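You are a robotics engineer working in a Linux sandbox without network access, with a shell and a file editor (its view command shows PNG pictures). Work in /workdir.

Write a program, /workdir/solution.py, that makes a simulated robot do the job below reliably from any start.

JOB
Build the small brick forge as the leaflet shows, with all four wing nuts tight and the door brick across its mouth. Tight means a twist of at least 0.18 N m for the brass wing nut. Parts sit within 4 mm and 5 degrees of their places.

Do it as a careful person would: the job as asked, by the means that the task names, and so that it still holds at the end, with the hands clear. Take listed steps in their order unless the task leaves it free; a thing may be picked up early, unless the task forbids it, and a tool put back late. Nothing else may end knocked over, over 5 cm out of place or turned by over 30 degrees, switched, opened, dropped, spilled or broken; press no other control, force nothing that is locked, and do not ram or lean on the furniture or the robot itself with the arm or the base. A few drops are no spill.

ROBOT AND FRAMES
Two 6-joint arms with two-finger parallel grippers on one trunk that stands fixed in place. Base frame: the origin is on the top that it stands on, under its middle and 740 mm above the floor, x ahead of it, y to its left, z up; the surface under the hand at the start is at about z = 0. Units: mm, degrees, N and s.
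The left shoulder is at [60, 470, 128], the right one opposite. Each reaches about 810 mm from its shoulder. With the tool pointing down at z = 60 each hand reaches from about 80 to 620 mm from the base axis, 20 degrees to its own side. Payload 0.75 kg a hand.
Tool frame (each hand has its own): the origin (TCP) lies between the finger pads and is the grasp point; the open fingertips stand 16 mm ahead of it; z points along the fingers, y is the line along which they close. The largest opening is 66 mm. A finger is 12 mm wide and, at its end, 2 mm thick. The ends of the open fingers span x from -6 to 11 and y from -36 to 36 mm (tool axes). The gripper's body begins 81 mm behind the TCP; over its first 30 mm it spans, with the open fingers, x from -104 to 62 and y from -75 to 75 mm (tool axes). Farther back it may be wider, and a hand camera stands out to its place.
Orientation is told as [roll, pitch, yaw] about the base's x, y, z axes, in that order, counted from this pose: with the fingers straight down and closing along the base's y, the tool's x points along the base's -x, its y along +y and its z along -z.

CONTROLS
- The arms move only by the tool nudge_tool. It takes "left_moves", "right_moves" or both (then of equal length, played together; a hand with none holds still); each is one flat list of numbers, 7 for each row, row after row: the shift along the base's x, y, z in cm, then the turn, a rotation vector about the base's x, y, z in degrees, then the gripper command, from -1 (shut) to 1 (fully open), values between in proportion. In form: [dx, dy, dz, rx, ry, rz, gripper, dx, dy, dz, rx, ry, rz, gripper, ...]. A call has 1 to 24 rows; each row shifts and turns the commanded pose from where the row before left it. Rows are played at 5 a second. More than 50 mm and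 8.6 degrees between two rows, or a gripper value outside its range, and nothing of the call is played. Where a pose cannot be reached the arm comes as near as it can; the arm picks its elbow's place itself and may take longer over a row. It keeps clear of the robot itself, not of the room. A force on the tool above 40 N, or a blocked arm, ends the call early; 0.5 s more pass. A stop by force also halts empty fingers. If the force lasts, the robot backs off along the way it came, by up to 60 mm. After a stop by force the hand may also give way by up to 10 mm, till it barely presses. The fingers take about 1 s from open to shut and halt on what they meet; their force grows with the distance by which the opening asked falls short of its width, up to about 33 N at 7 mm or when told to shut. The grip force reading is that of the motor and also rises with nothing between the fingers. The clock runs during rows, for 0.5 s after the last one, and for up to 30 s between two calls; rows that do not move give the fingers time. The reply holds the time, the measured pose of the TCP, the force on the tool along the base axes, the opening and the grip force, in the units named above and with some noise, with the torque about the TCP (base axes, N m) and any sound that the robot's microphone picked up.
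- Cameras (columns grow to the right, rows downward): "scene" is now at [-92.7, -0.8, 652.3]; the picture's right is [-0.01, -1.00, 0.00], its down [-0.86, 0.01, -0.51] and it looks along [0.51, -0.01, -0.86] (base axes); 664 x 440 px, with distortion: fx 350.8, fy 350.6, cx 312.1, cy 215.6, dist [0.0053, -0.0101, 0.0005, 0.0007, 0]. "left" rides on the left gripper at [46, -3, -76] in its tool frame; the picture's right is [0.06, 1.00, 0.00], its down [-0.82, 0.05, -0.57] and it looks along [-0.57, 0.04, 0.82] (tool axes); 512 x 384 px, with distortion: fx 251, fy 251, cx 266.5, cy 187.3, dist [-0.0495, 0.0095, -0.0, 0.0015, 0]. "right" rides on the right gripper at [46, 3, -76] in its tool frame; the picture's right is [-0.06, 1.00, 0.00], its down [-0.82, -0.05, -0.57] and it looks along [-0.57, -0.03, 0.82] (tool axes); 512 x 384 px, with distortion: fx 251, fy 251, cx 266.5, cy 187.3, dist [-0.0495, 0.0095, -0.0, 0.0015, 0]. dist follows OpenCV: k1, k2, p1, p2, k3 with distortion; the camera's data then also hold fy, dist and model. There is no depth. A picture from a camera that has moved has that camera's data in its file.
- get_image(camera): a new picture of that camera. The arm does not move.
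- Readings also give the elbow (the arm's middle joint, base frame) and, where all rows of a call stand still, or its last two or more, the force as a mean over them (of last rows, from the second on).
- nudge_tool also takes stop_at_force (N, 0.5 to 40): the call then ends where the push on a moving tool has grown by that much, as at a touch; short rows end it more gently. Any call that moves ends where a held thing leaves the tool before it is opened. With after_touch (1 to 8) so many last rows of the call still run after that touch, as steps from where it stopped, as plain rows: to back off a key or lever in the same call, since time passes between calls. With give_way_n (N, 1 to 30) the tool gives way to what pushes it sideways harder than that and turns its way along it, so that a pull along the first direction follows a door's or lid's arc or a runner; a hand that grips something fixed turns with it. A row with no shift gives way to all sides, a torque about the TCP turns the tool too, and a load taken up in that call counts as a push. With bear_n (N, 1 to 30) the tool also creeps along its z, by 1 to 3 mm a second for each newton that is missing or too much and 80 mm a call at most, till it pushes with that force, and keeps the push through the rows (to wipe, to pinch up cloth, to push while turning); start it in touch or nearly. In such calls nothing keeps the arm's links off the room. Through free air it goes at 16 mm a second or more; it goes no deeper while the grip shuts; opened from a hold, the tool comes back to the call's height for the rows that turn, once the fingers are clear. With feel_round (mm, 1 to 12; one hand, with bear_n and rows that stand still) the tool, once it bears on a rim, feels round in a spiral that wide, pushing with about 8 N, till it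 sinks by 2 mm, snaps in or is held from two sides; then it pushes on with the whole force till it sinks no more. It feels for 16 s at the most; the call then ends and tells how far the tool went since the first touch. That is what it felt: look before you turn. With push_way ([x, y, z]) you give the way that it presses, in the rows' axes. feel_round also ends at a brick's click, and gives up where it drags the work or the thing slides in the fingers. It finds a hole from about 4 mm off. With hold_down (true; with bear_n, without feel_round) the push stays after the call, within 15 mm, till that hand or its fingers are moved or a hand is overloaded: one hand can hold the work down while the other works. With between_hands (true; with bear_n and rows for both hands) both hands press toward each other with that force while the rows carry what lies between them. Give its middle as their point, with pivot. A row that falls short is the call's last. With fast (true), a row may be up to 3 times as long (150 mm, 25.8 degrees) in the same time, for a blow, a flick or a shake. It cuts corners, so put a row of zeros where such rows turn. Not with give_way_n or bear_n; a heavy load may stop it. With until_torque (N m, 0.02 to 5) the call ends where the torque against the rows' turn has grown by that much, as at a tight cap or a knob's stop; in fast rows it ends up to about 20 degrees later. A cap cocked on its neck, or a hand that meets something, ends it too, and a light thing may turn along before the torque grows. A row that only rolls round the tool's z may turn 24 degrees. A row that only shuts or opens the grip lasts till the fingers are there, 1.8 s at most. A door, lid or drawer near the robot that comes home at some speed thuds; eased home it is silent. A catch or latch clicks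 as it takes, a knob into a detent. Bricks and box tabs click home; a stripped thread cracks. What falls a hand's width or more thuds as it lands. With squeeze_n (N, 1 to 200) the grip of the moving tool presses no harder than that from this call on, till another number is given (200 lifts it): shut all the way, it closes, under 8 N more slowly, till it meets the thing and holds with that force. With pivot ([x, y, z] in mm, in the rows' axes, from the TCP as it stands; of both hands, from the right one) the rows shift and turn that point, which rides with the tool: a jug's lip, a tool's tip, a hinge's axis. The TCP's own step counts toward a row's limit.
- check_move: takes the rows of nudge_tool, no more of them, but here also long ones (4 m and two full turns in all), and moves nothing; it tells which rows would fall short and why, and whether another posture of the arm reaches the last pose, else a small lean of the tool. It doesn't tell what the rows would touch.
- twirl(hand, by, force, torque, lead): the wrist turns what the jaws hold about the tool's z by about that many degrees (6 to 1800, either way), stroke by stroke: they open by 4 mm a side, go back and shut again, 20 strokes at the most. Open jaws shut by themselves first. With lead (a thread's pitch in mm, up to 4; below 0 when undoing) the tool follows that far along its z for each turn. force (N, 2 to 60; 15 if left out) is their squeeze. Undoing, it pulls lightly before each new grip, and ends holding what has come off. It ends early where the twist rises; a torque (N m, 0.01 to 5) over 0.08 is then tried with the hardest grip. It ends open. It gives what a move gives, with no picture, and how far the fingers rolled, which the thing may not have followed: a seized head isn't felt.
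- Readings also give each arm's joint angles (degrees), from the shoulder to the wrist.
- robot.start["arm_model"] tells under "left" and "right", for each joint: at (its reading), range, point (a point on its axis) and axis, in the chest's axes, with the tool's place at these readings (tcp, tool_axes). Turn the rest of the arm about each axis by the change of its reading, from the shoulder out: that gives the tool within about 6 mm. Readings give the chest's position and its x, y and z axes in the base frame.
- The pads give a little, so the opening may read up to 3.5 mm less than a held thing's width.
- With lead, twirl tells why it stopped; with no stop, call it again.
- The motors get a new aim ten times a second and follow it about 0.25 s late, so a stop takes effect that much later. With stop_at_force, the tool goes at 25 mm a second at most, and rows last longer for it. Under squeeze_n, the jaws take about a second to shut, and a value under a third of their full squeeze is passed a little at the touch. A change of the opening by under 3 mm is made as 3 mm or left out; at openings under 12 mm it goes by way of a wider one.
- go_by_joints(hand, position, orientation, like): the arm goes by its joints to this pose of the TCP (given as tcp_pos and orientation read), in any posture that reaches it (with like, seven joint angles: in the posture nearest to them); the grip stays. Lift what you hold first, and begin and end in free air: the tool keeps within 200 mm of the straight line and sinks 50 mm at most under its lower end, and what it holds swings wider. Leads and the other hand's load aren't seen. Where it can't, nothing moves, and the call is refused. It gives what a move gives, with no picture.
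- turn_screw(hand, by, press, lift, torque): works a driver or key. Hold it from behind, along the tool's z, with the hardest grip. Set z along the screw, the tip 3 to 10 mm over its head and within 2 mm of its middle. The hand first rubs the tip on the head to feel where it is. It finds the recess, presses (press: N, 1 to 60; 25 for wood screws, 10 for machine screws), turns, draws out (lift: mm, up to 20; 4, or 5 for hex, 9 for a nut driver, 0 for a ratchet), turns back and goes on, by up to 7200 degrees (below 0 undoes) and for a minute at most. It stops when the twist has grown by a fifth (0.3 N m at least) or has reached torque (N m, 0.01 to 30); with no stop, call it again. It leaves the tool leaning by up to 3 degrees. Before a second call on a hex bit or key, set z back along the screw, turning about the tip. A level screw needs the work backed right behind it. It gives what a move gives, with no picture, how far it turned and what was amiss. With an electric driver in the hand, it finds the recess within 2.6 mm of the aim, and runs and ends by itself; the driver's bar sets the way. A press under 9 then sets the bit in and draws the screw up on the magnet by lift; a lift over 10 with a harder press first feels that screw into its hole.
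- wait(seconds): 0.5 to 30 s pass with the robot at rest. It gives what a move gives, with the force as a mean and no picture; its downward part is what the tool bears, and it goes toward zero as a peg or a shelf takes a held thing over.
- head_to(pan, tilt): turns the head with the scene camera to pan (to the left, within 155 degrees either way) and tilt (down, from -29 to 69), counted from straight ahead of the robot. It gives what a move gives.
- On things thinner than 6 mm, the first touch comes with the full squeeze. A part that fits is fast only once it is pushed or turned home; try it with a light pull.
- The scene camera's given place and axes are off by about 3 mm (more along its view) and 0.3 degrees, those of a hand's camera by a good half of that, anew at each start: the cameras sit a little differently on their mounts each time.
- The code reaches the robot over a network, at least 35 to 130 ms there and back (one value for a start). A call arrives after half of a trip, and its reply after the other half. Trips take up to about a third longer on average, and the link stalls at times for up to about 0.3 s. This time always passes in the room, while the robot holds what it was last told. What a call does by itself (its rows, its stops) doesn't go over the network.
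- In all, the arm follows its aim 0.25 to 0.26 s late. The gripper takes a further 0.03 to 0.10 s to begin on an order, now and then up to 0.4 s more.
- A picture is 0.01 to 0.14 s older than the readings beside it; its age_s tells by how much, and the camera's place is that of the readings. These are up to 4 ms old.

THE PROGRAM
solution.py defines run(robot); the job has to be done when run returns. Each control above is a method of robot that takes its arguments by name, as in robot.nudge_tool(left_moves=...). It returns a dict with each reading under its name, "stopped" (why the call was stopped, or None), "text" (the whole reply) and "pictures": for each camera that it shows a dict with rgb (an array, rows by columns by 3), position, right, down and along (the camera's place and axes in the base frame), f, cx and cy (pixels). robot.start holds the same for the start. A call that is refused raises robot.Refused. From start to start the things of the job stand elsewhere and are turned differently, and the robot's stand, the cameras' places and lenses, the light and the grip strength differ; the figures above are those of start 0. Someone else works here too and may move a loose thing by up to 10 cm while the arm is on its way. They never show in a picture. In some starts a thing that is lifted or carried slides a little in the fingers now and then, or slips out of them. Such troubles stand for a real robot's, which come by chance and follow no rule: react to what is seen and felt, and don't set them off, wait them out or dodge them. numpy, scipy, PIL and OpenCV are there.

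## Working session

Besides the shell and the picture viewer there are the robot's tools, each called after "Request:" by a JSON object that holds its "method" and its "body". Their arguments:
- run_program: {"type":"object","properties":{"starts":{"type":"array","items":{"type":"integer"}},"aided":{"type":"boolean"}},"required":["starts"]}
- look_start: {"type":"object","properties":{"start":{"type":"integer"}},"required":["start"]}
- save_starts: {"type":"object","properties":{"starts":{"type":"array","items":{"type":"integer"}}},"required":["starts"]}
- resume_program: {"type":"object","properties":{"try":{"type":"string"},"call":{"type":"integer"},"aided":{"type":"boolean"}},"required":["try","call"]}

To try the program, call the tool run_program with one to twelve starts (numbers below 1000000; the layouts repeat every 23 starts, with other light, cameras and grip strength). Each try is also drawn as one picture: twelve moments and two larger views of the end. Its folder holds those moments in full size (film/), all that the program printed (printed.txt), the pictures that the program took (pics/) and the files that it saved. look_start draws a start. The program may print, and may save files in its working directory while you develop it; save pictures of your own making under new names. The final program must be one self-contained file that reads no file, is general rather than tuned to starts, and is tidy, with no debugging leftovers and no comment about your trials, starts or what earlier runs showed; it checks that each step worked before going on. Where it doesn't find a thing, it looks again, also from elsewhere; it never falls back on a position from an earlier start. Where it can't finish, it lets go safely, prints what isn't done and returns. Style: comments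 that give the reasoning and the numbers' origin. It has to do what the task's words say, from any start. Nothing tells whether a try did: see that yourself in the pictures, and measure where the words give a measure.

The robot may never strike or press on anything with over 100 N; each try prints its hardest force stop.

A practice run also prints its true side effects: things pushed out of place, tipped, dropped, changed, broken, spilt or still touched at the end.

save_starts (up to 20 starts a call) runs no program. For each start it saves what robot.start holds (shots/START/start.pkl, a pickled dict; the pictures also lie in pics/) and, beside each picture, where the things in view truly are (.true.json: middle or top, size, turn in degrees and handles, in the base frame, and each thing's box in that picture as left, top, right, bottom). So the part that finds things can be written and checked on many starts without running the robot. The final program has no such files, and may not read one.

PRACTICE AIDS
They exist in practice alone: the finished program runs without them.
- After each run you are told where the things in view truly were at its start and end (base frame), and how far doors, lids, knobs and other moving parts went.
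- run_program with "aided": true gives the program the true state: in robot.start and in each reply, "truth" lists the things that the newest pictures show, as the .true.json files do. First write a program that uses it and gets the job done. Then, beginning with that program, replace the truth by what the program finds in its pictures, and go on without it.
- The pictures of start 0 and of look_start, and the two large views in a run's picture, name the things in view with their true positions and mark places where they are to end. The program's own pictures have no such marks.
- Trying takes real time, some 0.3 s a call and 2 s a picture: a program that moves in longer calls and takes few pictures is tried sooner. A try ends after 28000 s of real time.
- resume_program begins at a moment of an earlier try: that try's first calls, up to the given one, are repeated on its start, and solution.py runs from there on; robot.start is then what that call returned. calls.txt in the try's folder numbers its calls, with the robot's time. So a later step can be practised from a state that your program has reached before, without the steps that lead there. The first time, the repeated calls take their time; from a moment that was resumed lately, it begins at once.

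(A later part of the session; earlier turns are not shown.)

```bash
cd /workdir; cat src/00_head* src/10_geometry* src/20_parts*
```

```text
import collections
import functools
import itertools
import math
import types

import cv2
import numpy as np
from numpy.linalg import norm
from scipy.linalg import block_diag
from scipy.spatial.transform import Rotation

# ---------------------------------------------------------------------------
# Geometry. A pose is a 4x4 matrix; a twist is [shift (mm), rotation vector (rad)].
# ---------------------------------------------------------------------------

X, Y, Z = np.eye(3)
DEG = math.pi / 180


def rot(vec):
    return cv2.Rodrigues(np.asarray(vec, float))[0]


def rotvec(R):
    return Rotation.from_matrix(R).as_rotvec()


def pose(p=(0, 0, 0), R=None):
    T = np.eye(4)
    T[:3, 3] = p
    if R is not None:
        T[:3, :3] = R
    return T


def turn(axis, degrees):
    return pose(R=rot(np.asarray(axis, float) * degrees * DEG))


def flat(x, y, z, yaw):
    """The pose of a level thing at (x, y, z), turned by yaw degrees."""
    return pose((x, y, z)) @ turn(Z, yaw)


def inv(T):
    return pose(-T[:3, :3].T @ T[:3, 3], T[:3, :3].T)


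def move(T, P):
    return np.asarray(P, float) @ T[:3, :3].T + T[:3, 3]


def move_many(poses, P):
    return P @ np.swapaxes(poses[..., :3, :3], -1, -2) + poses[..., None, :3, 3]


def twisted(T, twist):
    """T shifted, and turned about its own origin, in the axes of its parent frame."""
    return pose(T[:3, 3] + twist[:3], rot(twist[3:]) @ T[:3, :3])


def twist_between(A, B):
    return np.r_[B[:3, 3] - A[:3, 3], rotvec(B[:3, :3] @ A[:3, :3].T)]


def gap(A, B):
    """The distance (mm) and the angle (degrees) between two poses."""
    t = twist_between(A, B)
    return norm(t[:3]), norm(t[3:]) / DEG


def yaw_of(T):
    return math.atan2(T[1, 0], T[0, 0]) / DEG


def tilt_of(T):
    return math.acos(min(1.0, max(-1.0, T[2, 2]))) / DEG


def unit(v):
    return v / np.maximum(norm(v, axis=-1, keepdims=True), 1e-12)


def skew(v):
    return np.array([[0, -v[2], v[1]], [v[2], 0, -v[0]], [-v[1], v[0], 0]])


def lever(centre, R=np.eye(3)):
    """Turns a twist about a centre, in the axes R, into one about the origin."""
    return np.block([[R, skew(centre) @ R], [0 * R, R]])


def twisted_many(T, twists):
    poses = np.tile(T, (len(twists), 1, 1))
    poses[:, :3, :3] = Rotation.from_rotvec(twists[:, 3:]).as_matrix() @ T[:3, :3]
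    poses[:, :3, 3] += twists[:, :3]
    return poses


def spread(mm, degrees):
    """The covariance of a twist; each of the two is one standard deviation or three."""
    return np.diag(np.r_[np.broadcast_to(mm, 3), np.broadcast_to(degrees, 3) * DEG] ** 2)


class Solid:
    """A convex body between two polygons with the same number of corners."""

    def __init__(self, lower, upper, step=5.0):
        lower, upper = np.asarray(lower, float), np.asarray(upper, float)
        n = len(lower)
        self.corners = np.vstack([lower, upper])
        self.middle = self.corners.mean(0)
        after = np.roll(np.arange(n), -1)
        sides = np.cross(lower[after] - lower, upper - lower)
        caps = [np.cross(c[1] - c[0], c[2] - c[1]) for c in (lower, upper)]
        normals = unit(np.vstack([sides, caps]))
        on_face = np.vstack([lower, lower[:1], upper[:1]])
        self.normals = normals * np.sign(((on_face - self.middle) * normals).sum(1))[:, None]
        self.offsets = (self.normals * on_face).sum(1)
        # Points along the edges, each with its direction and the normals of the two faces.
        self.edges = []
        for i in range(n):
            for a, b, other in ((lower[i], lower[after[i]], n), (upper[i], upper[after[i]], n + 1),
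                                (lower[i], upper[i], (i - 1) % n)):
                count = max(1, round(norm(b - a) / step))
                for s in (np.arange(count) + 0.5) / count:
                    self.edges.append([a + s * (b - a), unit(b - a), self.normals[i], self.normals[other]])

    def hides(self, eye, P, slack):
        """Which of the points lie more than slack behind where their line of sight enters the body."""
        ray = P - eye
        length = norm(ray, axis=1)
        along = ray @ self.normals.T / length[:, None]
        room = self.offsets - 0.05 - self.normals @ eye
        reach = room / np.where(np.abs(along) < 1e-9, 1e-9, along)
        enter = np.where(along < 0, reach, 0).max(1)
        leave = np.where(along >= 0, reach, np.inf).min(1)
        return (enter < leave) & (enter < length - slack)


def box(xs, ys, zs, step=5.0):
    ring = [(xs[0], ys[0]), (xs[1], ys[0]), (xs[1], ys[1]), (xs[0], ys[1])]
    return Solid([(*c, zs[0]) for c in ring], [(*c, zs[1]) for c in ring], step)


def block(length, width, height):
    return box((-length / 2, length / 2), (-width / 2, width / 2), (-height / 2, height / 2))


def shifted(solid, T, step=5.0):
    return Solid(*np.split(move(T, solid.corners), 2), step)


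def cone(x, y, zs, radii, step=5.0, sides=16):
    angles = np.arange(sides) * 2 * math.pi / sides
    # The polygon is widened to the mean width of the circle that it stands for.
    wide = math.pi / sides / math.sin(math.pi / sides)
    rings = [np.c_[x + wide * r * np.cos(angles), y + wide * r * np.sin(angles), np.full(sides, z)]
             for z, r in zip(zs, radii)]
    return Solid(*rings, step)


class Shape:
    """Convex solids and the rims of holes (x, y, z, radius, side): what a camera sees of a thing."""

    def __init__(self, solids, holes=()):
        self.solids = solids
        rows = [edge for solid in solids for edge in solid.edges]
        on_solids = len(rows)
        for x, y, z, radius, side in holes:
            for a in np.arange(16) * math.pi / 8:
                out = np.array([math.cos(a), math.sin(a), 0])
                rows.append([np.array([x, y, z]) + radius * out, np.cross(Z, out), side * Z, side * Z])
        self.rim = np.arange(len(rows)) >= on_solids
        self.points, self.tangents, self.face_a, self.face_b = np.array(rows).transpose(1, 0, 2)
        # Faces less than 30 degrees apart stand for a round surface: it shows only as an outline.
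        self.round = ((self.face_a * self.face_b).sum(1) > math.cos(30 * DEG)) & ~self.rim
        self.corners = np.vstack([s.corners for s in solids])
        self.low, self.high = self.corners.min(0), self.corners.max(0)
        self.middle = (self.low + self.high) / 2
        self.radius = norm(self.corners - self.middle, axis=1).max()
        self.skin = np.vstack([self.corners, self.points[~self.rim]])
        self.normals = np.vstack([s.normals for s in solids])
        self.offsets = np.concatenate([s.offsets for s in solids])
        self.firsts = np.cumsum([0] + [len(s.offsets) for s in solids[:-1]])

    def facing(self, eye, rows=slice(None)):
        """Which edge points show from an eye (or from each of several eyes)."""
        sight = unit(eye[..., None, :] - self.points[rows])
        a, b = (sight * self.face_a[rows]).sum(-1), (sight * self.face_b[rows]).sum(-1)
        return np.where(self.round[rows], (a > 0) != (b > 0), np.maximum(a, b) > 0.03)

    def distance(self, P):
        """A lower bound on the distance of points from the shape; below 0 inside it."""
        return np.maximum.reduceat(P @ self.normals.T - self.offsets, self.firsts, axis=1).min(1)


def clearance(a, A, b, B, enough):
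    """The room between two shapes at the poses A and B; only values under enough are exact."""
    room = norm(move(A, a.middle) - move(B, b.middle)) - a.radius - b.radius
    if room >= enough:
        return room
    room = enough
    for one, other, T in ((a, b, inv(B) @ A), (b, a, inv(A) @ B)):
        P = move(T, one.skin)
        P = P[((P > other.low - enough) & (P < other.high + enough)).all(1)]
        if len(P):
            room = min(room, other.distance(P).min())
    return room
# ---------------------------------------------------------------------------
# The parts and their places. Sizes (mm) are measured on the parts, places on the leaflet.
# The forge's frame lies on the table midway between the four rods; x runs from mouth to back.
# ---------------------------------------------------------------------------

FLOOR, ROD_TOP, STRAP_TOP = 38.0, 148.0, 139.0
RODS = [(x, y) for x in (51.0, -51.0) for y in (59.0, -59.0)]


class Kind:
    """A sort of thing: its shape, the colour of its first solid, and the ways it can lie on the table."""

    def __init__(self, name, count, colour, shape, rests, same=()):
        self.name, self.count, self.colour, self.shape = name, count, colour, shape
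        self.rests = rests
        self.same = [np.eye(4), *same]  # turns that leave it looking and working the same
        first = shape.solids[0]
        picks = first.corners[:: max(1, len(first.corners) // 8)]
        self.core = np.vstack([first.middle + s * (picks - first.middle) for s in (0.35, 0.75)])
        self.beyond = np.zeros((0, 3))  # points just past its ends, where its colour must have stopped


def brick(name, count, size, holes=(), bore=0.0, colour="grey"):
    rims = [(x, 0, side * size[2] / 2, bore / 2, side) for x in holes for side in (1, -1)]
    rests = [pose((0, 0, size[2] / 2)), pose((0, 0, size[1] / 2)) @ turn(X, 90)]
    kind = Kind(name, count, colour, Shape([block(*size)], rims), rests, [turn(axis, 180) for axis in (Z, X, Y)])
    kind.beyond = np.array([(side * (size[0] / 2 + 0.55 * size[2] + 5), y, 0) for side in (1, -1) for y in (-6, 6)])
    return kind


def wing(side):
    outline = [(5.6, 2.8), (11.5, 4.3), (15.7, 9.8), (16.2, 13.8), (14.2, 16.8), (10.7, 17.4), (8, 14), (5.2, 7.4)]
    return Solid(*[[(side * x, y, z) for x, z in outline] for y in (-1.3, 1.3)], step=2.0)


BASE = Kind("base", 1, "red", Shape(
    [box((-115, 84), (-85, 85), (18.5, FLOOR)), box((-135.5, 91.5), (-95, 95), (14, 18.5)),
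     box((-119, -115), (-85, 85), (18.5, 46))] + [cone(x, y, (FLOOR, ROD_TOP), (3, 3), 6) for x, y in RODS]),
    [np.eye(4)])
WALL = brick("wall brick", 4, (152, 36, 32), (51, -51), 8)
SHORT = brick("short brick", 2, (78, 36, 32))
ROOF = brick("roof brick", 2, (154, 50, 32), (59, -59), 8)
SOCKET = brick("burner brick", 1, (154, 48, 56), (0,), 23.4)
STRAP = brick("strap", 2, (150, 25, 5), (59, -59), 7.5, "dark")
STRAP.rests = [pose((0, 0, 14.5)), pose((0, 0, 2.5))]  # on the rack's bars, or on the table
DOOR = Kind("door brick", 1, "red", Shape(
    [box((-55, 55), (-16, 16), (0, 50)), cone(0, 0, (50, 61), (4, 4)), cone(0, 0, (61, 73), (9.4, 9.4))]),
    [np.eye(4), pose((0, 30, 16)) @ turn(X, 90)], [turn(Z, 180)])
COLLAR = 51.0  # the underside of the burner's collar, from its foot
BURNER = Kind("burner", 1, "brass", Shape(
    [cone(0, 0, (124, 135), (5.7, 5.7)), cone(0, 0, (135, 147), (3.3, 3.3)), cone(0, 0, (0, COLLAR), (10.5, 10.5)),
     cone(0, 0, (COLLAR, 59), (18, 18), 9), cone(0, 0, (59, 100), (10.5, 10.5)), cone(0, 0, (100, 124), (10.5, 19))]),
    [np.eye(4), pose((0, 73, 17.3)) @ turn(X, 89.2)])
# A wing nut lies on its wings and the rim of its boss, or stands on its boss.
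NUT_LYING, NUT_STANDING = pose((0, 7, 8.2)) @ turn(X, 112), np.eye(4)
NUT = Kind("wing nut", 4, "brass", Shape([cone(0, 0, (0, 8.5), (7.2, 5.7), 9), wing(1), wing(-1)],
                                         [(0, 0, 0, 3.6, -1), (0, 0, 8.5, 3.2, 1)]),
           [NUT_LYING, NUT_STANDING], [turn(Z, 180)])
NUT.core = np.array([(side * x, 0, z) for side in (1, -1) for x, z in ((4, 2), (4, 6), (8, 7), (11, 9), (12, 14), (14, 12))])
# Things that only have to be avoided: the leaflet, which leans back, and the burner's wooden holder.
LEAFLET = Kind("leaflet", 1, "grey", Shape([shifted(box((0, 3), (-210, 210), (0, 300)), pose((0, 0, 6)) @ turn(Y, 30), 15)]), [np.eye(4)])
HOLDER = Kind("holder", 1, "wood", Shape([box((-35, 35), (-35, 35), (0, 45))], [(0, 0, 45, 12, 1)]), [np.eye(4)])
KINDS = [BASE, LEAFLET, HOLDER, WALL, SHORT, ROOF, STRAP, NUT, SOCKET, BURNER, DOOR]

# The leaflet's steps 2 to 11, each part with its pose in the forge's frame.
STEPS = (
    [(WALL, flat(0, y, 54, 0)) for y in (59, -59)] + [(SHORT, flat(58, 0, 54, 90))]
    + [(WALL, flat(0, y, 86, 0)) for y in (59, -59)] + [(SHORT, flat(58, 0, 86, 90))]
    + [(ROOF, flat(x, 0, 118, 90)) for x in (51, -51)]
    + [(STRAP, flat(x, 0, 136.5, 90)) for x in (51, -51)]
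    + [(NUT, flat(x, y, STRAP_TOP, 0)) for x, y in RODS]
    + [(SOCKET, flat(0, 0, 130, 90)), (BURNER, flat(0, 0, 158 - COLLAR, 0)), (DOOR, flat(-96, 0, FLOOR, 90))]
)
```

```bash
cd /workdir; cat src/30_picture*
```

```text
# ---------------------------------------------------------------------------
# Pictures: the lens model, and finding the edges of known shapes.
# ---------------------------------------------------------------------------


class Picture:
    def __init__(self, data):
        self.rgb = np.asarray(data["rgb"])
        self.height, self.width = self.rgb.shape[:2]
        self.f = np.array([data["f"], data.get("fy", data["f"])], float)
        self.centre = np.array([data["cx"], data["cy"]], float)
        self.dist = np.asarray(data.get("dist", np.zeros(5)), float)
        u, _, v = np.linalg.svd(np.array([data["right"], data["down"], data["along"]], float).T)
        self.told = pose(data["position"], u @ v)
        # Edges are sought in the root of the brightness and in two colour differences, which are
        # weighted up: a shaded brick is as dark as the table, but greyer.
        root = np.sqrt(self.rgb.astype(np.float32) + 6)
        mix = np.array([[1 / 3, 1 / 3, 1 / 3], [0.8, 0, -0.8], [-0.6, 1.2, -0.6]], np.float32)
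        self.tones = cv2.GaussianBlur(root @ mix.T, (0, 0), 0.6)
        self.maps = {}
        self.colours = {}
        self.robot = np.zeros((self.height, self.width), np.uint8)  # 1 where the robot is in the way

    def project(self, Q):
        """The pixels of points given in the camera's frame."""
        k1, k2, p1, p2, k3 = self.dist
        depth = np.maximum(Q[..., 2], 1.0)
        x, y = np.clip(Q[..., 0] / depth, -2, 2), np.clip(Q[..., 1] / depth, -2, 2)
        r2 = x * x + y * y
        gain = 1 + r2 * (k1 + r2 * (k2 + r2 * k3))
        u = x * gain + 2 * p1 * x * y + p2 * (r2 + 2 * x * x)
        v = y * gain + p1 * (r2 + 2 * y * y) + 2 * p2 * x * y
        return np.stack([u, v], -1) * self.f + self.centre

    def slopes(self, Q):
        """How the pixels of these points change with them: N x 2 x 3."""
        here = self.project(Q)
        return np.stack([(self.project(Q + 0.05 * e) - here) / 0.05 for e in np.eye(3)], -1)

    def rays(self, pixels):
        K = np.array([[self.f[0], 0, self.centre[0]], [0, self.f[1], self.centre[1]], [0, 0, 1]])
        flat_points = cv2.undistortPoints(np.asarray(pixels, float).reshape(-1, 1, 2), K, self.dist)[:, 0]
        return np.c_[flat_points, np.ones(len(flat_points))]

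    def inside(self, pixels, border=3):
        return ((pixels >= border) & (pixels <= np.array([self.width, self.height]) - 1 - border)).all(-1)

    def sample(self, image, pixels):
        pixels = pixels.astype(np.float32)
        return cv2.remap(image, pixels[..., 0], pixels[..., 1], cv2.INTER_LINEAR, borderMode=cv2.BORDER_REPLICATE)

    def pick(self, image, pixels, *layer):
        """The values of the nearest pixels; 0 outside the picture."""
        u = np.clip(pixels[..., 0] + 0.5, 0, self.width - 1).astype(int)
        v = np.clip(pixels[..., 1] + 0.5, 0, self.height - 1).astype(int)
        return image[(*layer, v, u)] * self.inside(pixels, 0)

    def clear(self, pixels):
        return self.inside(pixels) & (self.pick(self.robot, pixels) == 0)

    def paint(self, mask, Q, rim=0):
        """Marks the outline of a convex body, given by its corners in the camera's frame."""
        if Q[:, 2].max() > 20:
            hull = cv2.convexHull(np.round(self.project(Q)).astype(np.int32))
            cv2.fillConvexPoly(mask, hull, 1)
            cv2.polylines(mask, [hull], True, 1, 2 * rim + 1)

    def sort_colours(self, table_pixels):
        """Evidence (0 to 1) for each colour, judged against the table, which takes out the camera's cast."""
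        logs = np.log(cv2.GaussianBlur(self.rgb.astype(np.float32), (0, 0), 0.8) + 8)
        red, green, blue = logs.transpose(2, 0, 1)
        tints = np.dstack([red - blue, green - (red + blue) / 2, green])
        table = np.stack([self.pick(tints[..., i], table_pixels) for i in range(3)], 1)
        if len(table) > 20:
            tints -= np.median(table[table[:, 0] >= np.percentile(table[:, 0], 75) - 0.15], 0)
        else:
            tints -= [0.46, 0.07, 4.65]  # the table under ordinary light
        warm, yellow, light = tints.transpose(2, 0, 1)
        # Against the table, bricks and steel are 0.2 to 0.4 less warm, the red bricks 0.2 warmer
        # and 0.03 less yellow, brass 0.1 to 0.3 yellower; the table itself scatters by 0.04 and 0.01.
        grey = np.clip((-warm - 0.08) / 0.1, 0, 1)
        brass = np.clip((yellow - 0.045) / 0.05, 0, 1)
        reddish = np.clip((warm - 3 * yellow - 0.1) / 0.12, 0, 1) * (1 - brass) * (warm > 0)
        glint = np.clip((light - 0.4) / 0.2, 0, 1) * (cv2.dilate(brass, np.ones((7, 7))) > 0.9)
        self.colours = {"grey": grey, "red": reddish, "brass": np.maximum(brass, glint),
                        "dark": grey * np.clip((0.5 - light) / 0.4, 0, 1),
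                        "wood": np.clip((yellow - 0.005) / 0.02, 0, 1) * (1 - brass) * np.clip((light + 0.3) / 0.3, 0, 1)}

    def find_edges(self, pixels, normals, reach):
        """For each point the offset along its normal to the likeliest edge, and that edge's strength."""
        steps = np.arange(-math.ceil(reach) - 1.5, math.ceil(reach) + 2, 0.5)
        line = pixels[:, None] + steps[None, :, None] * normals[:, None]
        sideways = normals[:, None, ::-1] * [1, -1]
        profile = sum(self.sample(self.tones, line + s * sideways) for s in (-1, 0, 1)) / 3
        slope = norm(profile[:, 2:] - profile[:, :-2], axis=2)
        left, middle, right = slope[:, :-2], slope[:, 1:-1], slope[:, 2:]
        steps = steps[2:-2]
        peak = (middle >= left) & (middle > right)
        merit = peak * np.minimum(middle, 1.0) * np.exp(-0.5 * (steps / (0.7 * reach)) ** 2)
        rows, best = np.arange(len(pixels)), merit.argmax(1)
        a, b, c = left[rows, best], middle[rows, best], right[rows, best]
        fine = np.clip(0.25 * (c - a) / np.maximum(2 * b - a - c, 1e-6), -0.25, 0.25)
        return steps[best] + fine, b * peak[rows, best]

    def edge_maps(self, blur):
        """Eight maps, one for each direction, of how near a pixel is to an edge across that direction."""
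        if "sharp" not in self.maps:
            gx, gy = (cv2.Sobel(self.tones, cv2.CV_32F, *d) / 8 for d in ((1, 0), (0, 1)))
            xx, yy, xy = (gx * gx).sum(2), (gy * gy).sum(2), (gx * gy).sum(2)
            strength = np.clip((np.sqrt(xx + yy) - 0.12) / 0.45, 0, 1)
            double = np.arctan2(2 * xy, xx - yy)
            self.maps["sharp"] = [strength * np.maximum(np.cos(double - k * math.pi / 4), 0) ** 2 for k in range(8)]
        if blur not in self.maps:
            size = 2 * round(0.7 * blur) + 1
            disc = cv2.getStructuringElement(cv2.MORPH_ELLIPSE, (size, size))
            self.maps[blur] = np.array([cv2.GaussianBlur(cv2.dilate(m.astype(np.float32), disc), (0, 0), 0.6 * blur)
                                        for m in self.maps["sharp"]])
        return self.maps[blur]

    def edge_support(self, pixels, normals, blur):
        """Edge evidence (0 to 1) at pixels (... x N x 2) for edges with these normals."""
        way = np.round(np.arctan2(normals[..., 1], normals[..., 0]) / (math.pi / 8)).astype(int) % 8
        return self.pick(self.edge_maps(blur), pixels, way)

    def outline(self, shape, poses, rows):
        """Pixels and normals of a shape's edge points, for one pose in the camera's frame or many."""
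        R = np.swapaxes(poses[..., :3, :3], -1, -2)
        Q, D = shape.points[rows] @ R + poses[..., None, :3, 3], shape.tangents[rows] @ R
        along = unit(D[..., :2] * Q[..., 2:] - Q[..., :2] * D[..., 2:])
        return self.project(Q), along[..., ::-1] * [1, -1], Q
```

```bash
cd /workdir; cat src/40_arm* src/50_world*
```

```text
# ---------------------------------------------------------------------------
# An arm: its chain, its errors, its bulk, and moving it in spite of the joints' friction.
# Joint angles are in degrees and turn the same way for both arms.
# ---------------------------------------------------------------------------

# Link sizes as arm_model gives them.
UPPER_ARM, FOREARM, HAND = np.array([59.55, 0, 300.0]), 300.0, 199.7
# The joints' ranges less some room for corrections. The elbow is straight at 11.2 degrees; the
# wrist stays bent one way, so that each pose has one posture and no path meets a singularity.
LOW = np.array([-150, -95, 19, -165, 18, -168.0])
HIGH = np.array([150, 67, 168, 165, 122, 168.0])
# A joint stops within about this of where its friction should stop it.
SCATTER = np.array([0.06, 0.18, 0.12, 0.06, 0.07, 0.07])
OPEN = 66.0
UNTURNED = np.diag([-1.0, 1, -1])  # the tool's axes at orientation [0, 0, 0]
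# The two edges of a finger that outline it for the hand's camera, from its pad, in the tool's axes.
FINGER_EDGES = (((-0.06, -0.75, 16.27), (-28.12, 6.71, -65.53)), ((7.1, 2.65, 20.24), (17.44, 24.49, -31.09)))


def chain(q):
    """The tool's pose from the shoulder, and each joint's axis and a point on it."""
    a = np.asarray(q) * DEG
    turret = rot(Z * a[0])
    elbow = turret @ rot(Y * a[1]) @ UPPER_ARM
    forearm = turret @ rot(Y * (a[1] + a[2] - math.pi / 2))
    wrist = elbow + FOREARM * forearm[:, 0]
    fork = forearm @ rot(X * a[3]) @ rot(Y * a[4])
    tool = pose(wrist + HAND * fork[:, 0], fork @ rot(X * a[5]) @ rot(Y * math.pi / 2))
    axes = np.array([Z, turret[:, 1], turret[:, 1], forearm[:, 0], fork[:, 1], fork[:, 0]])
    return tool, axes, np.array([0 * Z, 0 * Z, elbow, wrist, wrist, wrist])


def aim_for(q, ways=0):
    """The aims that just move the joints on from q in these ways (1, -1, or 0 to rest). Weight pulls
    a joint off its aim, and friction holds it within a band; at the shoulder both grow with the reach."""
    out = norm(chain(q)[2][3, :2]) / 500
    return q + [0, -1.1 * out, -0.45, 0, 0, 0] + ways * np.array([0.17, 0.35 + 0.45 * out, 0.42, 0.15, 0.24, 0.2])


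def solve_chain(T):
    """The angles that bring the tool to a pose given from the shoulder; a straight arm if it is too far."""
    wrist = T[:3, 3] - HAND * T[:3, 2]
    upper, crook = norm(UPPER_ARM), math.atan2(UPPER_ARM[0], UPPER_ARM[2])
    bend = math.acos(min(1, max(-1, (wrist @ wrist - upper ** 2 - FOREARM ** 2) / (2 * upper * FOREARM))))
    swing = math.atan2(wrist[1], wrist[0])
    lean = (math.atan2(math.hypot(wrist[0], wrist[1]), wrist[2]) - crook
            - math.atan2(FOREARM * math.sin(bend), upper + FOREARM * math.cos(bend)))
    M = (rot(Z * swing) @ rot(Y * (lean + bend + crook - math.pi / 2))).T @ T[:3, :3] @ rot(-Y * math.pi / 2)
    return np.array([swing, lean, bend + crook, math.atan2(M[1, 0], -M[2, 0]),
                     math.acos(min(1, max(-1, M[0, 0]))), math.atan2(M[0, 1], M[0, 2])]) / DEG


@functools.lru_cache(None)
def gripper(width):
    """The fingers, rail, camera, bracket and motor in the tool's frame, measured on pictures of a hand."""
    solids = [box((-32, 32), (-76, 76), (-112, -81), 9), box((32, 63), (-20, 20), (-110, -76), 9),
              box((-112, -32), (-29, 29), (-150, -101), 12), box((-36, 36), (-46, 46), (-190, -112), 15)]
    for s in (1, -1):
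        def ring(x, y, z):
            return [(a * x, s * (width / 2 + b), z) for a, b in ((-1, y[0]), (1, y[0]), (1, y[1]), (-1, y[1]))]
        solids += [Solid(ring(6, (0, 2.5), 16), ring(30, (3, 26), -52)), Solid(ring(30, (3, 26), -52), ring(30, (3, 36), -81), 9)]
    return Shape(solids)


def finger_outlines(width):
    """Convex clouds, in the tool's frame, that cover what the hand's camera sees of the fingers."""
    blade = [(6.7, -0.7, 16.8), (-4.5, -0.7, 16), (6.7, 2.5, 16.8), (12.5, 4, -31), (13.5, 27, -33), (-30, 5, -54), (-30, 40, -60)]
    knuckle = [(x, y, z) for x, z in ((17, -40), (28, -48), (28, -60), (18, -62)) for y in (4, 19)]
    root = [(x, y, z) for x, z in ((19, -58), (-30, -54), (-30, -72), (19, -70)) for y in (4.5, 28)]
    return [(np.array(cloud) + Y * width / 2) * [1, s, 1] for cloud in (blade, knuckle, root) for s in (1, -1)]


def find_mount(picture, mount, width, random):
    """Where a hand's camera truly sits, from the outline of its own fingers, and how much of that outline fits."""
    sides = [(np.array(edge) + Y * width / 2) * [1, s, 1] for edge in FINGER_EDGES for s in (1, -1)]
    edges = types.SimpleNamespace(points=np.vstack([a + np.linspace(0.05, 0.85, 20)[:, None] * (b - a) for a, b in sides]),
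                                  tangents=np.repeat([unit(b - a) for a, b in sides], 20, axis=0))
    for mm, blur in ((2.2, 6), (0.8, 3), (0.4, 1.5)):
        mounts = twisted_many(mount, random.normal(size=(2000, 6)) * [mm, mm, mm, 0, 0, 0])
        pixels, normals, _ = picture.outline(edges, np.linalg.inv(mounts), slice(None))
        mount = mounts[picture.edge_support(pixels, normals, blur).mean(1).argmax()]
    for reach in (3, 2, 1.5):
        pixels, normals, Q = picture.outline(edges, inv(mount), slice(None))
        offsets, strengths = picture.find_edges(pixels, normals, reach)
        weights = np.clip((strengths - 0.15) / 0.4, 0, 1) / (1 + (offsets / (0.25 * reach)) ** 2) ** 2
        A = -np.einsum("ni,nij->nj", normals, picture.slopes(Q)) @ mount[:3, :3].T
        mount = pose(np.linalg.solve(A.T @ (A * weights[:, None]) + np.eye(3), A.T @ (weights * offsets))) @ mount
    return mount, np.sort((weights > 0.2).reshape(4, -1).mean(1))[1]


class Trouble(Exception):
    """A step did not come off as planned."""


class Arm:
    ERRORS = 18  # joint offsets, the shoulder's twist, and a twist of the tool that fades as the arm moves on

    def __init__(self, robot, side):
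        self.robot, self.side = robot, side
        self.shoulder = np.array([60.0, 470.0 if side == "left" else -470.0, 128.0])
        self.offsets, self.mounting, self.drift = np.zeros(6), np.zeros(6), np.zeros(6)
        self.at = None  # where these errors lie in the world's state
        self.read(robot.start)
        self.forget_aim()
        self.opening = OPEN
        self.load = None

    def forget_aim(self):
        """Rows only shift the robot's commanded pose, which is never told. It is guessed, as joint angles."""
        self.aim, self.aim_spread = aim_for(self.q), np.diag((4 * SCATTER) ** 2)

    def read(self, reply):
        R = Rotation.from_euler("xyz", reply[self.side + "_orientation"], degrees=True).as_matrix()
        self.told = pose(reply[self.side + "_tcp_pos"], R @ UNTURNED)
        self.q = solve_chain(pose(-self.shoulder) @ self.told)
        self.width = reply[self.side + "_width"]
        self.reply = reply

    def root(self):
        return twisted(pose(self.shoulder), self.mounting)

    def tool_at(self, q):
        """Where the tool truly is when the joints read q."""
        return twisted(self.root() @ chain(q + self.offsets)[0], self.drift)

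    @property
    def T(self):
        return self.tool_at(self.q)

    def angles_for(self, T):
        return solve_chain(inv(self.root()) @ twisted(T, -self.drift)) - self.offsets

    def reach(self, T):
        """The readings at which the tool is truly at T, or None where it cannot get there."""
        q = self.angles_for(T)
        return q if (q > LOW).all() and (q < HIGH).all() and q[2] + self.offsets[2] > LOW[2] - 4 else None

    def joint_twists(self, q):
        """The tool's twist about the origin for one degree of each joint."""
        _, axes, points = chain(q + self.offsets)
        root = self.root()
        axes = axes @ root[:3, :3].T
        return np.vstack([np.cross(move(root, points), axes).T, axes.T]) * DEG

    def slopes(self, size):
        J = np.zeros((6, size))
        J[:, self.at] = np.hstack([self.joint_twists(self.q), lever(self.shoulder), lever(self.T[:3, 3])])
        return J

    def correct(self, step):
        self.offsets, self.mounting, self.drift = np.split(np.r_[self.offsets, self.mounting, self.drift] + step, 3)

    def balls(self, q):
        """The middles of balls of 45 mm radius that cover the upper arm, forearm and wrist."""
        tool, _, points = chain(q)
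        elbow, wrist = points[2], points[3]
        return self.shoulder + np.vstack([np.linspace(0.4 * elbow, elbow, 4), np.linspace(elbow, wrist, 8)[1:],
                                          wrist + 45 * tool[:3, 2]])

    def call(self, name, **arguments):
        reply = getattr(self.robot, name)(**arguments)
        self.read(reply)
        return reply

    def play(self, aims, pace=40.0, rests=1, **options):
        """Takes the joints' aim through a list of angles, at most pace mm a row. Returns why it stopped early."""
        rows, here = [], self.aim
        for aim in aims:
            far, angle = np.max([gap(chain(here + (aim - here) * s)[0], chain(here + (aim - here) * (s + 0.1))[0])
                                 for s in (0, 0.45, 0.9)], 0) * 10
            rolling = np.abs(aim - here)[:5].max() < 1e-6
            count = max(1, math.ceil(far / pace), math.ceil(angle / (20 if rolling else min(7.8, pace / 3))))
            poses = [chain(q)[0] for q in np.linspace(here, aim, count + 1)]
            rows += [twist_between(a, b) / [10, 10, 10, DEG, DEG, DEG] for a, b in zip(poses, poses[1:])]
            here = aim
        # Each row is carried out with an error of about 0.5 mm, which stays in the commanded pose.
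        wander = np.linalg.inv(lever(-self.tool_at(here)[:3, 3]) @ self.joint_twists(np.maximum(here, LOW - 3)))
        self.aim, self.aim_spread = here, self.aim_spread + len(rows) * wander @ spread(0.5, 0.06) @ wander.T
        rows += [np.zeros(6)] * rests
        for first in range(0, len(rows), 24):
            moves = [float(v) for row in rows[first:first + 24] for v in (*row, 2 * self.opening / OPEN - 1)]
            reply = self.call("nudge_tool", **{self.side + "_moves": moves}, **options)
            if reply["stopped"] or "out of reach" in reply["text"]:
                self.forget_aim()  # the robot goes on from about where the arm is
                return reply["stopped"] or "out of reach"
        return None

    def follow(self, path, pace=40.0, free=True):
        """Leads the joints along a list of angles, each with its aim ahead by its friction."""
        aims, ways = [], np.zeros(6)
        for last, q in zip([self.q, *path], path):
            before, ways = ways, np.clip((q - last) / 0.04, -1, 1)
            if pace < 20 and np.abs(aim_for(q, ways) - aim_for(q, before)).max() > 0.2:
                aims.append(aim_for(last, ways))
            aims.append(aim_for(q, ways))
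        stopped = self.play(aims, pace)
        if stopped:
            raise Trouble(f"the {self.side} arm was stopped: {stopped}")
        if free:
            self.learn_aim(self.q - last, ways, len(path) == 1)

    def learn_aim(self, step, ways, single):
        """A joint that has moved has its aim at the edge of its band; one that stuck has it inside."""
        moved = (np.abs(step) > 0.12) & (single | (step * ways > 0))
        inside = np.clip(self.aim, aim_for(self.q, -0.7), aim_for(self.q, 0.7))
        stuck = ~moved & (np.abs(ways) == 1) & single
        off = np.where(moved, aim_for(self.q, np.sign(step)), inside) - self.aim
        H, S = np.eye(6)[moved | stuck], self.aim_spread
        gain = S @ H.T @ np.linalg.inv(H @ (S + np.diag(0.5 * SCATTER ** 2)) @ H.T)
        self.aim, self.aim_spread = self.aim + gain @ H @ off, S - gain @ H @ S + np.diag(0.3 * SCATTER ** 2)

    def miss(self, goal, point):
        """The twist from the tool to a goal, told at a point of the tool's frame."""
        return twist_between(self.T @ pose(point), goal @ pose(point))

    def settle(self, goal, slack, point=(0, 0, 0), tries=8):
        """Brings the tool to a pose. slack is the miss that is just allowed at the point, for each
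        part of a twist (mm, degrees). Returns the miss as a multiple of the slack."""
        weights = 1 / (np.asarray(slack, float) * [1, 1, 1, DEG, DEG, DEG])
        for attempt in range(tries + 1):
            miss = weights * self.miss(goal, point)
            if np.abs(miss).max() < 1 or attempt == tries:
                return np.abs(miss).max()
            J = weights[:, None] * lever(-move(self.T, point)) @ self.joint_twists(self.q)
            # Each joint that is moved adds its own scatter, so only those are moved that earn it.
            best, step = np.inf, None
            for chosen in itertools.islice(itertools.product((False, True), repeat=6), 1, None):
                chosen = np.array(chosen)
                part = np.linalg.lstsq(J[:, chosen], miss, rcond=None)[0]
                cost = ((miss - J[:, chosen] @ part) ** 2).sum() + ((J * SCATTER)[:, chosen] ** 2).sum() + (part ** 2).sum() / 50
                if cost < best:
                    best, step = cost, np.zeros(6)
                    step[chosen] = part
            self.follow([self.q + step])

    def line(self, goal, step=12.0):
        """The angles along a straight line from the tool to a pose."""
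        here = self.T
        twist = twist_between(here, goal)
        count = max(1, math.ceil(max(norm(twist[:3]), 200 * norm(twist[3:])) / step))
        return [self.angles_for(twisted(here, twist * (i + 1) / count)) for i in range(count)]

    def dipped(self, q, depth):
        """The angles after the tool has sunk by a depth with the shoulder's pitch alone. The other
        joints then stay held by their friction, so this short move adds no sideways scatter."""
        twist = lever(-self.tool_at(q)[:3, 3]) @ self.joint_twists(q)[:, 1]
        return q - np.eye(6)[1] * depth / twist[2]

    def set_opening(self, width):
        self.opening = min(OPEN, max(0.0, width))
        self.play([], rests=2)
# ---------------------------------------------------------------------------
# What is where. One Kalman filter holds the poses of all things together with the errors of the
# cameras and arms, so every picture of a known thing also calibrates the arm that took it.
# ---------------------------------------------------------------------------

# The head's post, which leans back, and the feet of the two arms.
FIXTURES = Shape([cone(6, 0, (0, 20), (55, 55), 20), shifted(cone(5, 0, (10, 560), (30, 30)), turn(Y, -13), 20)]
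                 + [s for y in (470, -470) for s in (cone(60, y, (0, 20), (112, 112), 20), cone(60, y, (20, 150), (80, 75), 20),
                                                     box((-160, 0), (y - 60, y + 60), (0, 90), 20))])
ARM_DRIFT, HEAD_DRIFT = spread(0.5, 0.1), spread(0.5, 0.05)
ON_TABLE = np.array([1, 1, 0.03, 0.03, 0.03, 1])  # a thing that lies on something is unsure only along it


def on_table(P):
    return (P[..., 0] > -60) & (P[..., 0] < 730) & (np.abs(P[..., 1]) < 690)


class Node:
    """A thing or a camera. Its pose is kept in the frame of what carries it: the table, the base or an arm."""
< truncated lines 271-382 >
...cture.clear(grid)
        picture.sort_colours(grid[bare & (picture.pick(self.covered(picture), grid) == 0)])
        return picture

    def recall(self, picture):
        """Puts the head where it was for one of its pictures."""
        self.head.local = picture.told
        self.reset(self.head, HEAD_DRIFT)

    def on_plane(self, picture, pixels, z):
        T = picture.eye.T
        rays = picture.rays(pixels) @ T[:3, :3].T
        return T[:3, 3] + rays * ((z - T[2, 3]) / np.minimum(rays[:, 2], -1e-3))[:, None]

    def covered(self, picture):
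        """A mask of the pixels that known things account for."""
        mask, into = np.zeros_like(picture.robot), inv(picture.eye.T)
        for shape, T in [(FIXTURES, np.eye(4))] + [(t.shape, t.T) for t in self.known()]:
            for solid in shape.solids:
                Q = move(into @ T, solid.corners)
                if Q[:, 2].min() > 5:
                    picture.paint(mask, Q, 1)
        return mask

    def showing(self, picture, placed):
        """For each (shape, pose), the edge points that the picture should show, thinned to about 3 px apart."""
        camera, found = picture.eye.T, []
        for shape, T in placed:
            rows = np.flatnonzero(shape.facing(move(inv(T), camera[:3, 3])))
            Q = move(inv(camera) @ T, shape.points[rows])
            pixels = picture.project(Q)
            good = picture.clear(pixels) & (Q[:, 2] > 20)
            _, firsts = np.unique(pixels[good] // 3 @ [1, 1000], return_index=True)
            found.append(rows[good][np.sort(firsts)])
        points = np.vstack([move(T, shape.points[rows]) for (shape, T), rows in zip(placed, found)])
        hidden = np.zeros(len(points), bool)
        sight = unit(points - camera[:3, 3])
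        for shape, T in [(FIXTURES, np.eye(4))] + [(t.shape, t.T) for t in self.known()] + placed[:len(placed) == 1]:
            middle = move(T, shape.middle) - camera[:3, 3]
            near = np.flatnonzero((middle @ middle - (sight @ middle) ** 2 < shape.radius ** 2) & ~hidden)
            eye, local = move(inv(T), camera[:3, 3]), move(inv(T), points[near])
            for solid in shape.solids if len(near) else ():
                hidden[near] |= solid.hides(eye, local, 0.7)
        return [rows[~h] for rows, h in zip(found, np.split(hidden, np.cumsum([len(rows) for rows in found])))]

    def support(self, picture, shape, T, rows):
        """The share of these edge points at which the picture has an edge."""
        pixels, normals, _ = picture.outline(shape, inv(picture.eye.T) @ T, rows)
        offsets, strengths = picture.find_edges(pixels, normals, 1.5)
        return float(((np.abs(offsets) < 1.1) & (strengths > 0.2)).mean())

    def score(self, picture, kind, poses, rows, blur):
        """How well a kind of thing fits the picture at each of many poses: by its edges, and a little by its colour."""
        poses = inv(picture.eye.T) @ poses
        pixels, normals, _ = picture.outline(kind.shape, poses, rows)
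        eyes = -np.einsum("nji,nj->ni", poses[:, :3, :3], poses[:, :3, 3])
        shown = kind.shape.facing(eyes, rows) & picture.clear(pixels)
        edges = (picture.edge_support(pixels, normals, blur) * shown).sum(1) / (shown.sum(1) + 0.1 * len(rows))
        return edges + 0.4 * self.tint(picture, kind, poses)

    def tint(self, picture, kind, poses, alone=False):
        """The share of a thing's core that has its colour, for poses in the camera's frame.
        For a thing that lies alone, that colour counts against it where it runs on past the ends."""
        def share(points):
            pixels = picture.project(move_many(poses, points))
            clear = picture.clear(pixels)
            return (picture.pick(picture.colours[kind.colour], pixels) * clear).sum(-1) / (clear.sum(-1) + 0.5)
        return share(kind.core) - (0.8 * share(kind.beyond) if alone else 0)

    def search(self, picture, placed, centre, covariance, pixels, count):
        """The twist about a centre, drawn from a covariance, that best lays some (kind, pose, rows) on the
        picture. Rounds of guesses close in on it while the edges are sharpened from a blur of so many pixels."""
        root = np.linalg.cholesky(covariance + 1e-12 * np.eye(6))
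        total = sum(len(rows) for _, _, rows in placed)
        placed = [(kind, T, rows[::math.ceil(total / (70 + 20 * len(placed)))]) for kind, T, rows in placed]
        guesses = np.vstack([np.zeros(6), self.random.normal(size=(count, 6))])
        for blur in [b for b in (10, 6, 6, 3, 3) if b <= max(3, 0.7 * pixels)] + [1.5, 1.5]:
            moves = twisted_many(pose(centre), guesses @ root.T) @ pose(-centre)
            scores = sum(len(rows) * self.score(picture, kind, moves @ T, rows, blur) for kind, T, rows in placed)
            scores = scores / sum(len(rows) for _, _, rows in placed) - 0.003 * (guesses ** 2).sum(1)
            best = guesses[np.argsort(-scores)[:max(8, count // 60)]]
            jitter = self.random.multivariate_normal(np.zeros(6), 0.4 * np.cov(best.T) + 1e-4 * np.eye(6), max(60, count // 4))
            guesses = np.vstack([best, best[self.random.integers(0, len(best), len(jitter))] + jitter])
        return root @ best[0]

    def fit(self, picture, things):
        """Corrects the state from the edges of these things. Returns the support of each that was in view."""
        eye = picture.eye
        rows = dict(zip(things, self.showing(picture, [(t.shape, t.T) for t in things]))) if things else {}
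        things = sorted((t for t in things if len(rows[t]) >= 12), key=lambda t: -len(rows[t]))
        if not things:
            return {}
        total = np.zeros(self.size)
        # How unsure the best seen thing is against the camera tells whether a search has to come first.
        lead = things[0]
        centre = move(lead.T, lead.shape.points[rows[lead]].mean(0))
        J = lever(-centre) @ (lead.slopes(self.size) - eye.slopes(self.size))
        S = J @ self.P @ J.T + spread(0.01, 0.001)
        unsure = math.sqrt(np.trace(S[:3, :3]) + np.trace(S[3:, 3:]) * lead.shape.radius ** 2 / 3)
        pixels = unsure * picture.f[0] / norm(centre - eye.T[:3, 3])
        if pixels > 2.5:
            placed = [(t.kind, t.T, rows[t]) for t in things[:8]]
            total = self.P @ J.T @ np.linalg.solve(S, self.search(picture, placed, centre, S, pixels, 2500 if pixels > 8 else 600))
            self.correct(total)
        supports = {}
        for reach in (4, 3, 2, None, 2, 1.5):
            if reach in (4, None):
                rows = dict(zip(things, self.showing(picture, [(t.shape, t.T) for t in things])))
                things = [t for t in things if len(rows[t]) >= 12]
            if reach is None:  # things that do not fit are not where they were thought to be
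                supports = {t: self.support(picture, t.shape, t.T, rows[t]) for t in things}
                things = [t for t in things if supports[t] > 0.45]
            if not things:
                self.correct(-total)
                return supports
            if reach:
                H, g = self.weigh_edges(picture, things, rows, reach)
                gain = np.eye(self.size) + self.P @ H
                step = np.linalg.solve(gain, self.P @ g - total)
                self.correct(step)
                total = total + step
        self.P = np.linalg.solve(gain, self.P)
        self.P = (self.P + self.P.T) / 2
        for thing in things:
            thing.unsure = False
        return supports

    def weigh_edges(self, picture, things, rows, reach):
        """The normal equations that the edges found within reach pixels give for the state."""
        camera, of_eye = picture.eye.T, picture.eye.slopes(self.size)
        H, g = np.zeros((self.size, self.size)), np.zeros(self.size)
        for thing in things:
            pixels, normals, Q = picture.outline(thing.shape, inv(camera) @ thing.T, rows[thing])
            offsets, strengths = picture.find_edges(pixels, normals, reach)
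            weights = np.clip((strengths - 0.15) / 0.5, 0, 1) / (1 + (offsets / (0.25 * reach)) ** 2) ** 2 / 0.5 ** 2
            points = move(camera, Q)
            centre = points.mean(0)
            pull = np.einsum("ni,nij->nj", normals, picture.slopes(Q)) @ camera[:3, :3].T
            A = np.c_[pull, np.cross(points - centre, pull)]
            own = A.T @ (A * weights[:, None])
            # Shading shifts all edges of a thing alike, by about 0.25 px, however many there are.
            shift = 0.25 * Q[:, 2].mean() / picture.f[0]
            damp = np.linalg.inv(np.eye(6) + own @ spread(shift, shift / thing.shape.radius / DEG))
            J = lever(-centre) @ (thing.slopes(self.size) - of_eye)
            H += J.T @ damp @ own @ J
            g += J.T @ damp @ A.T @ (weights * offsets)
        return H, g

    def look(self, camera):
        """Takes a picture and learns from all known things in it. The picture keeps their supports."""
        picture = self.take(camera)
        here = picture.eye.T[:3, 3]
        # The edges of a thing under 14 px in radius blur into one another; paper and wood are not measured exactly.
        things = [t for t in self.known() if t.kind not in (LEAFLET, HOLDER) and not t.sketchy
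                  and t.shape.radius * picture.f[0] / norm(t.T[:3, 3] - here) > 14]
        unsure = [t for t in things if t.unsure]
        picture.supports = self.fit(picture, [t for t in things if not t.unsure])
        for thing in sorted(unsure, key=lambda t: -t.shape.radius):
            picture.supports.update(self.fit(picture, [thing]))
        for thing, support in picture.supports.items():
            thing.doubts = 0 if support > 0.45 else thing.doubts + 1
        return picture

    def candidates(self, picture, kind, rest, free, near, radius):
        """Places where a thing of this kind may lie in this way, each with its merit."""
        v, u = np.nonzero((picture.colours[kind.colour] > 0.6) & free)
        if len(u) < 4:
            return []
        middle = move(rest, kind.core.mean(0))
        spots = self.on_plane(picture, np.c_[u, v][self.random.integers(0, len(u), min(30000, 30 * len(u)))], middle[2])
        spots = spots[(norm(spots[:, :2] - near[:2], axis=1) < radius) & on_table(spots)][:10000]
        twists = np.c_[spots - middle, np.zeros((len(spots), 2)), self.random.uniform(-math.pi, math.pi, len(spots))]
        if not len(spots):
            return []
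        if kind is LEAFLET:  # it faces the robot
            twists[:, 5] /= 12
        twists[:, :2] += self.random.normal(size=(len(spots), 2)) * (0.3 * kind.shape.radius if kind is NUT else 1)
        poses = twisted_many(pose(middle), twists) @ pose(-middle) @ rest
        into = inv(picture.eye.T)
        poses = poses[np.argsort(-self.tint(picture, kind, into @ poses, True))[:2500]]
        rows = np.arange(len(kind.shape.points))
        rows = np.sort(self.random.permutation(rows)[:110])
        size = kind.shape.radius * picture.f[0] / np.median(norm(spots - picture.eye.T[:3, 3], axis=1))
        poses = poses[np.argsort(-self.score(picture, kind, poses, rows, 6 if size > 60 else 3))]
        found = []
        while len(poses) and len(found) < 2 * kind.count + 3:
            T, centre = poses[0], move(poses[0], kind.shape.middle)
            apart = np.abs(move(poses[0], kind.shape.corners[:6]) - move_many(poses, kind.shape.corners[:6])).max((1, 2))
            poses = poses[(apart > 0.5 * kind.shape.radius) & ((kind is BASE) | (kind is NUT) | (norm(poses[:, :3, 3] - T[:3, 3], axis=1) > 20))]
            wide = spread(2 + 0.06 * kind.shape.radius, 12 if kind is NUT else 5) * np.array([1, 1, 0, 0, 0, 1])
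            twist = self.search(picture, [(kind, T, np.arange(len(kind.shape.points)))], centre, wide, 0.12 * size, 240)
            T = twisted(pose(centre), twist) @ pose(-centre) @ T
            found.append((self.merit(picture, kind, T, free), kind, T))
        return found

    def merit(self, picture, kind, T, free):
        """About 0.9 for a thing that is there and in full view, and under 0.5 for a chance fit."""
        rows = self.showing(picture, [(kind.shape, T)])[0]
        seen = inv(picture.eye.T) @ T
        bare = picture.pick(free, picture.project(move(seen, kind.core))).mean()
        if len(rows) < 12 or bare < 0.45 or not on_table(T[:3, 3]):
            return 0.0
        pixels, normals, _ = picture.outline(kind.shape, seen, rows)
        edges = (self.support(picture, kind.shape, T, rows) + (picture.edge_support(pixels, normals, 1.5) > 0.25).mean()) / 2
        return edges + 0.4 * (self.tint(picture, kind, seen, True) - 1) + 0.3 * (bare - 1)

    def detect(self, picture, kinds, near=(300, 0), radius=800, usual=True, least=0.6):
        """Looks for the missing things of these kinds within a radius of a place, and returns those found."""
        free = (self.covered(picture) | picture.robot) == 0
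        options = [option for kind in kinds if len(self.known(kind)) < kind.count
                   for rest in kind.rests[:1 if usual else None]
                   for option in self.candidates(picture, kind, rest, free, np.array(near), radius)]
        found = []
        for merit, kind, T in sorted(options, key=lambda option: -option[0]):
            missing = [t for t in self.things if t.kind is kind and t.local is None]
            taken = any(t.shape.distance(move(inv(t.T) @ T, kind.core)).min() < -0.5 for t in self.known())
            if merit > least and missing and not taken:
                missing[0].merit = merit
                self.set_down(missing[0], T, 3, 4)
                found.append(missing[0])
                if kind is STRAP and T[2, 3] > 10:
                    self.rack = self.rack[-1:] + [T]
        for thing in found:
            if thing.kind not in (LEAFLET, HOLDER):
                self.fit(picture, [thing])
        return found

    def spot_nuts(self, picture):
        """From afar a wing nut is just a speck of brass; how it lies is left to a closer look."""
        brass = (picture.colours["brass"] > 0.7) & ((self.covered(picture) | picture.robot) == 0)
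        _, labels = cv2.connectedComponents(cv2.dilate(brass.astype(np.uint8), np.ones((3, 3))))
        specks = [np.argwhere((labels == i) & brass)[:, ::-1] for i in range(1, labels.max() + 1)]
        for pixels in sorted(specks, key=lambda s: -len(s)):
            spot = self.on_plane(picture, pixels.mean(0, keepdims=True), 6)[0]
            area = len(pixels) * (norm(spot - picture.eye.T[:3, 3]) / picture.f[0]) ** 2  # 150 to 400 mm2 for a whole nut
            missing = [t for t in self.things if t.kind is NUT and t.local is None]
            if (missing and 50 < area < 1200 and on_table(spot)
                    and all(norm(t.T[:2, 3] - spot[:2]) > 25 for t in self.known(NUT))):
                self.set_down(missing[0], flat(*spot[:2], 0, 0), 5, 5)
                missing[0].sketchy = True
```

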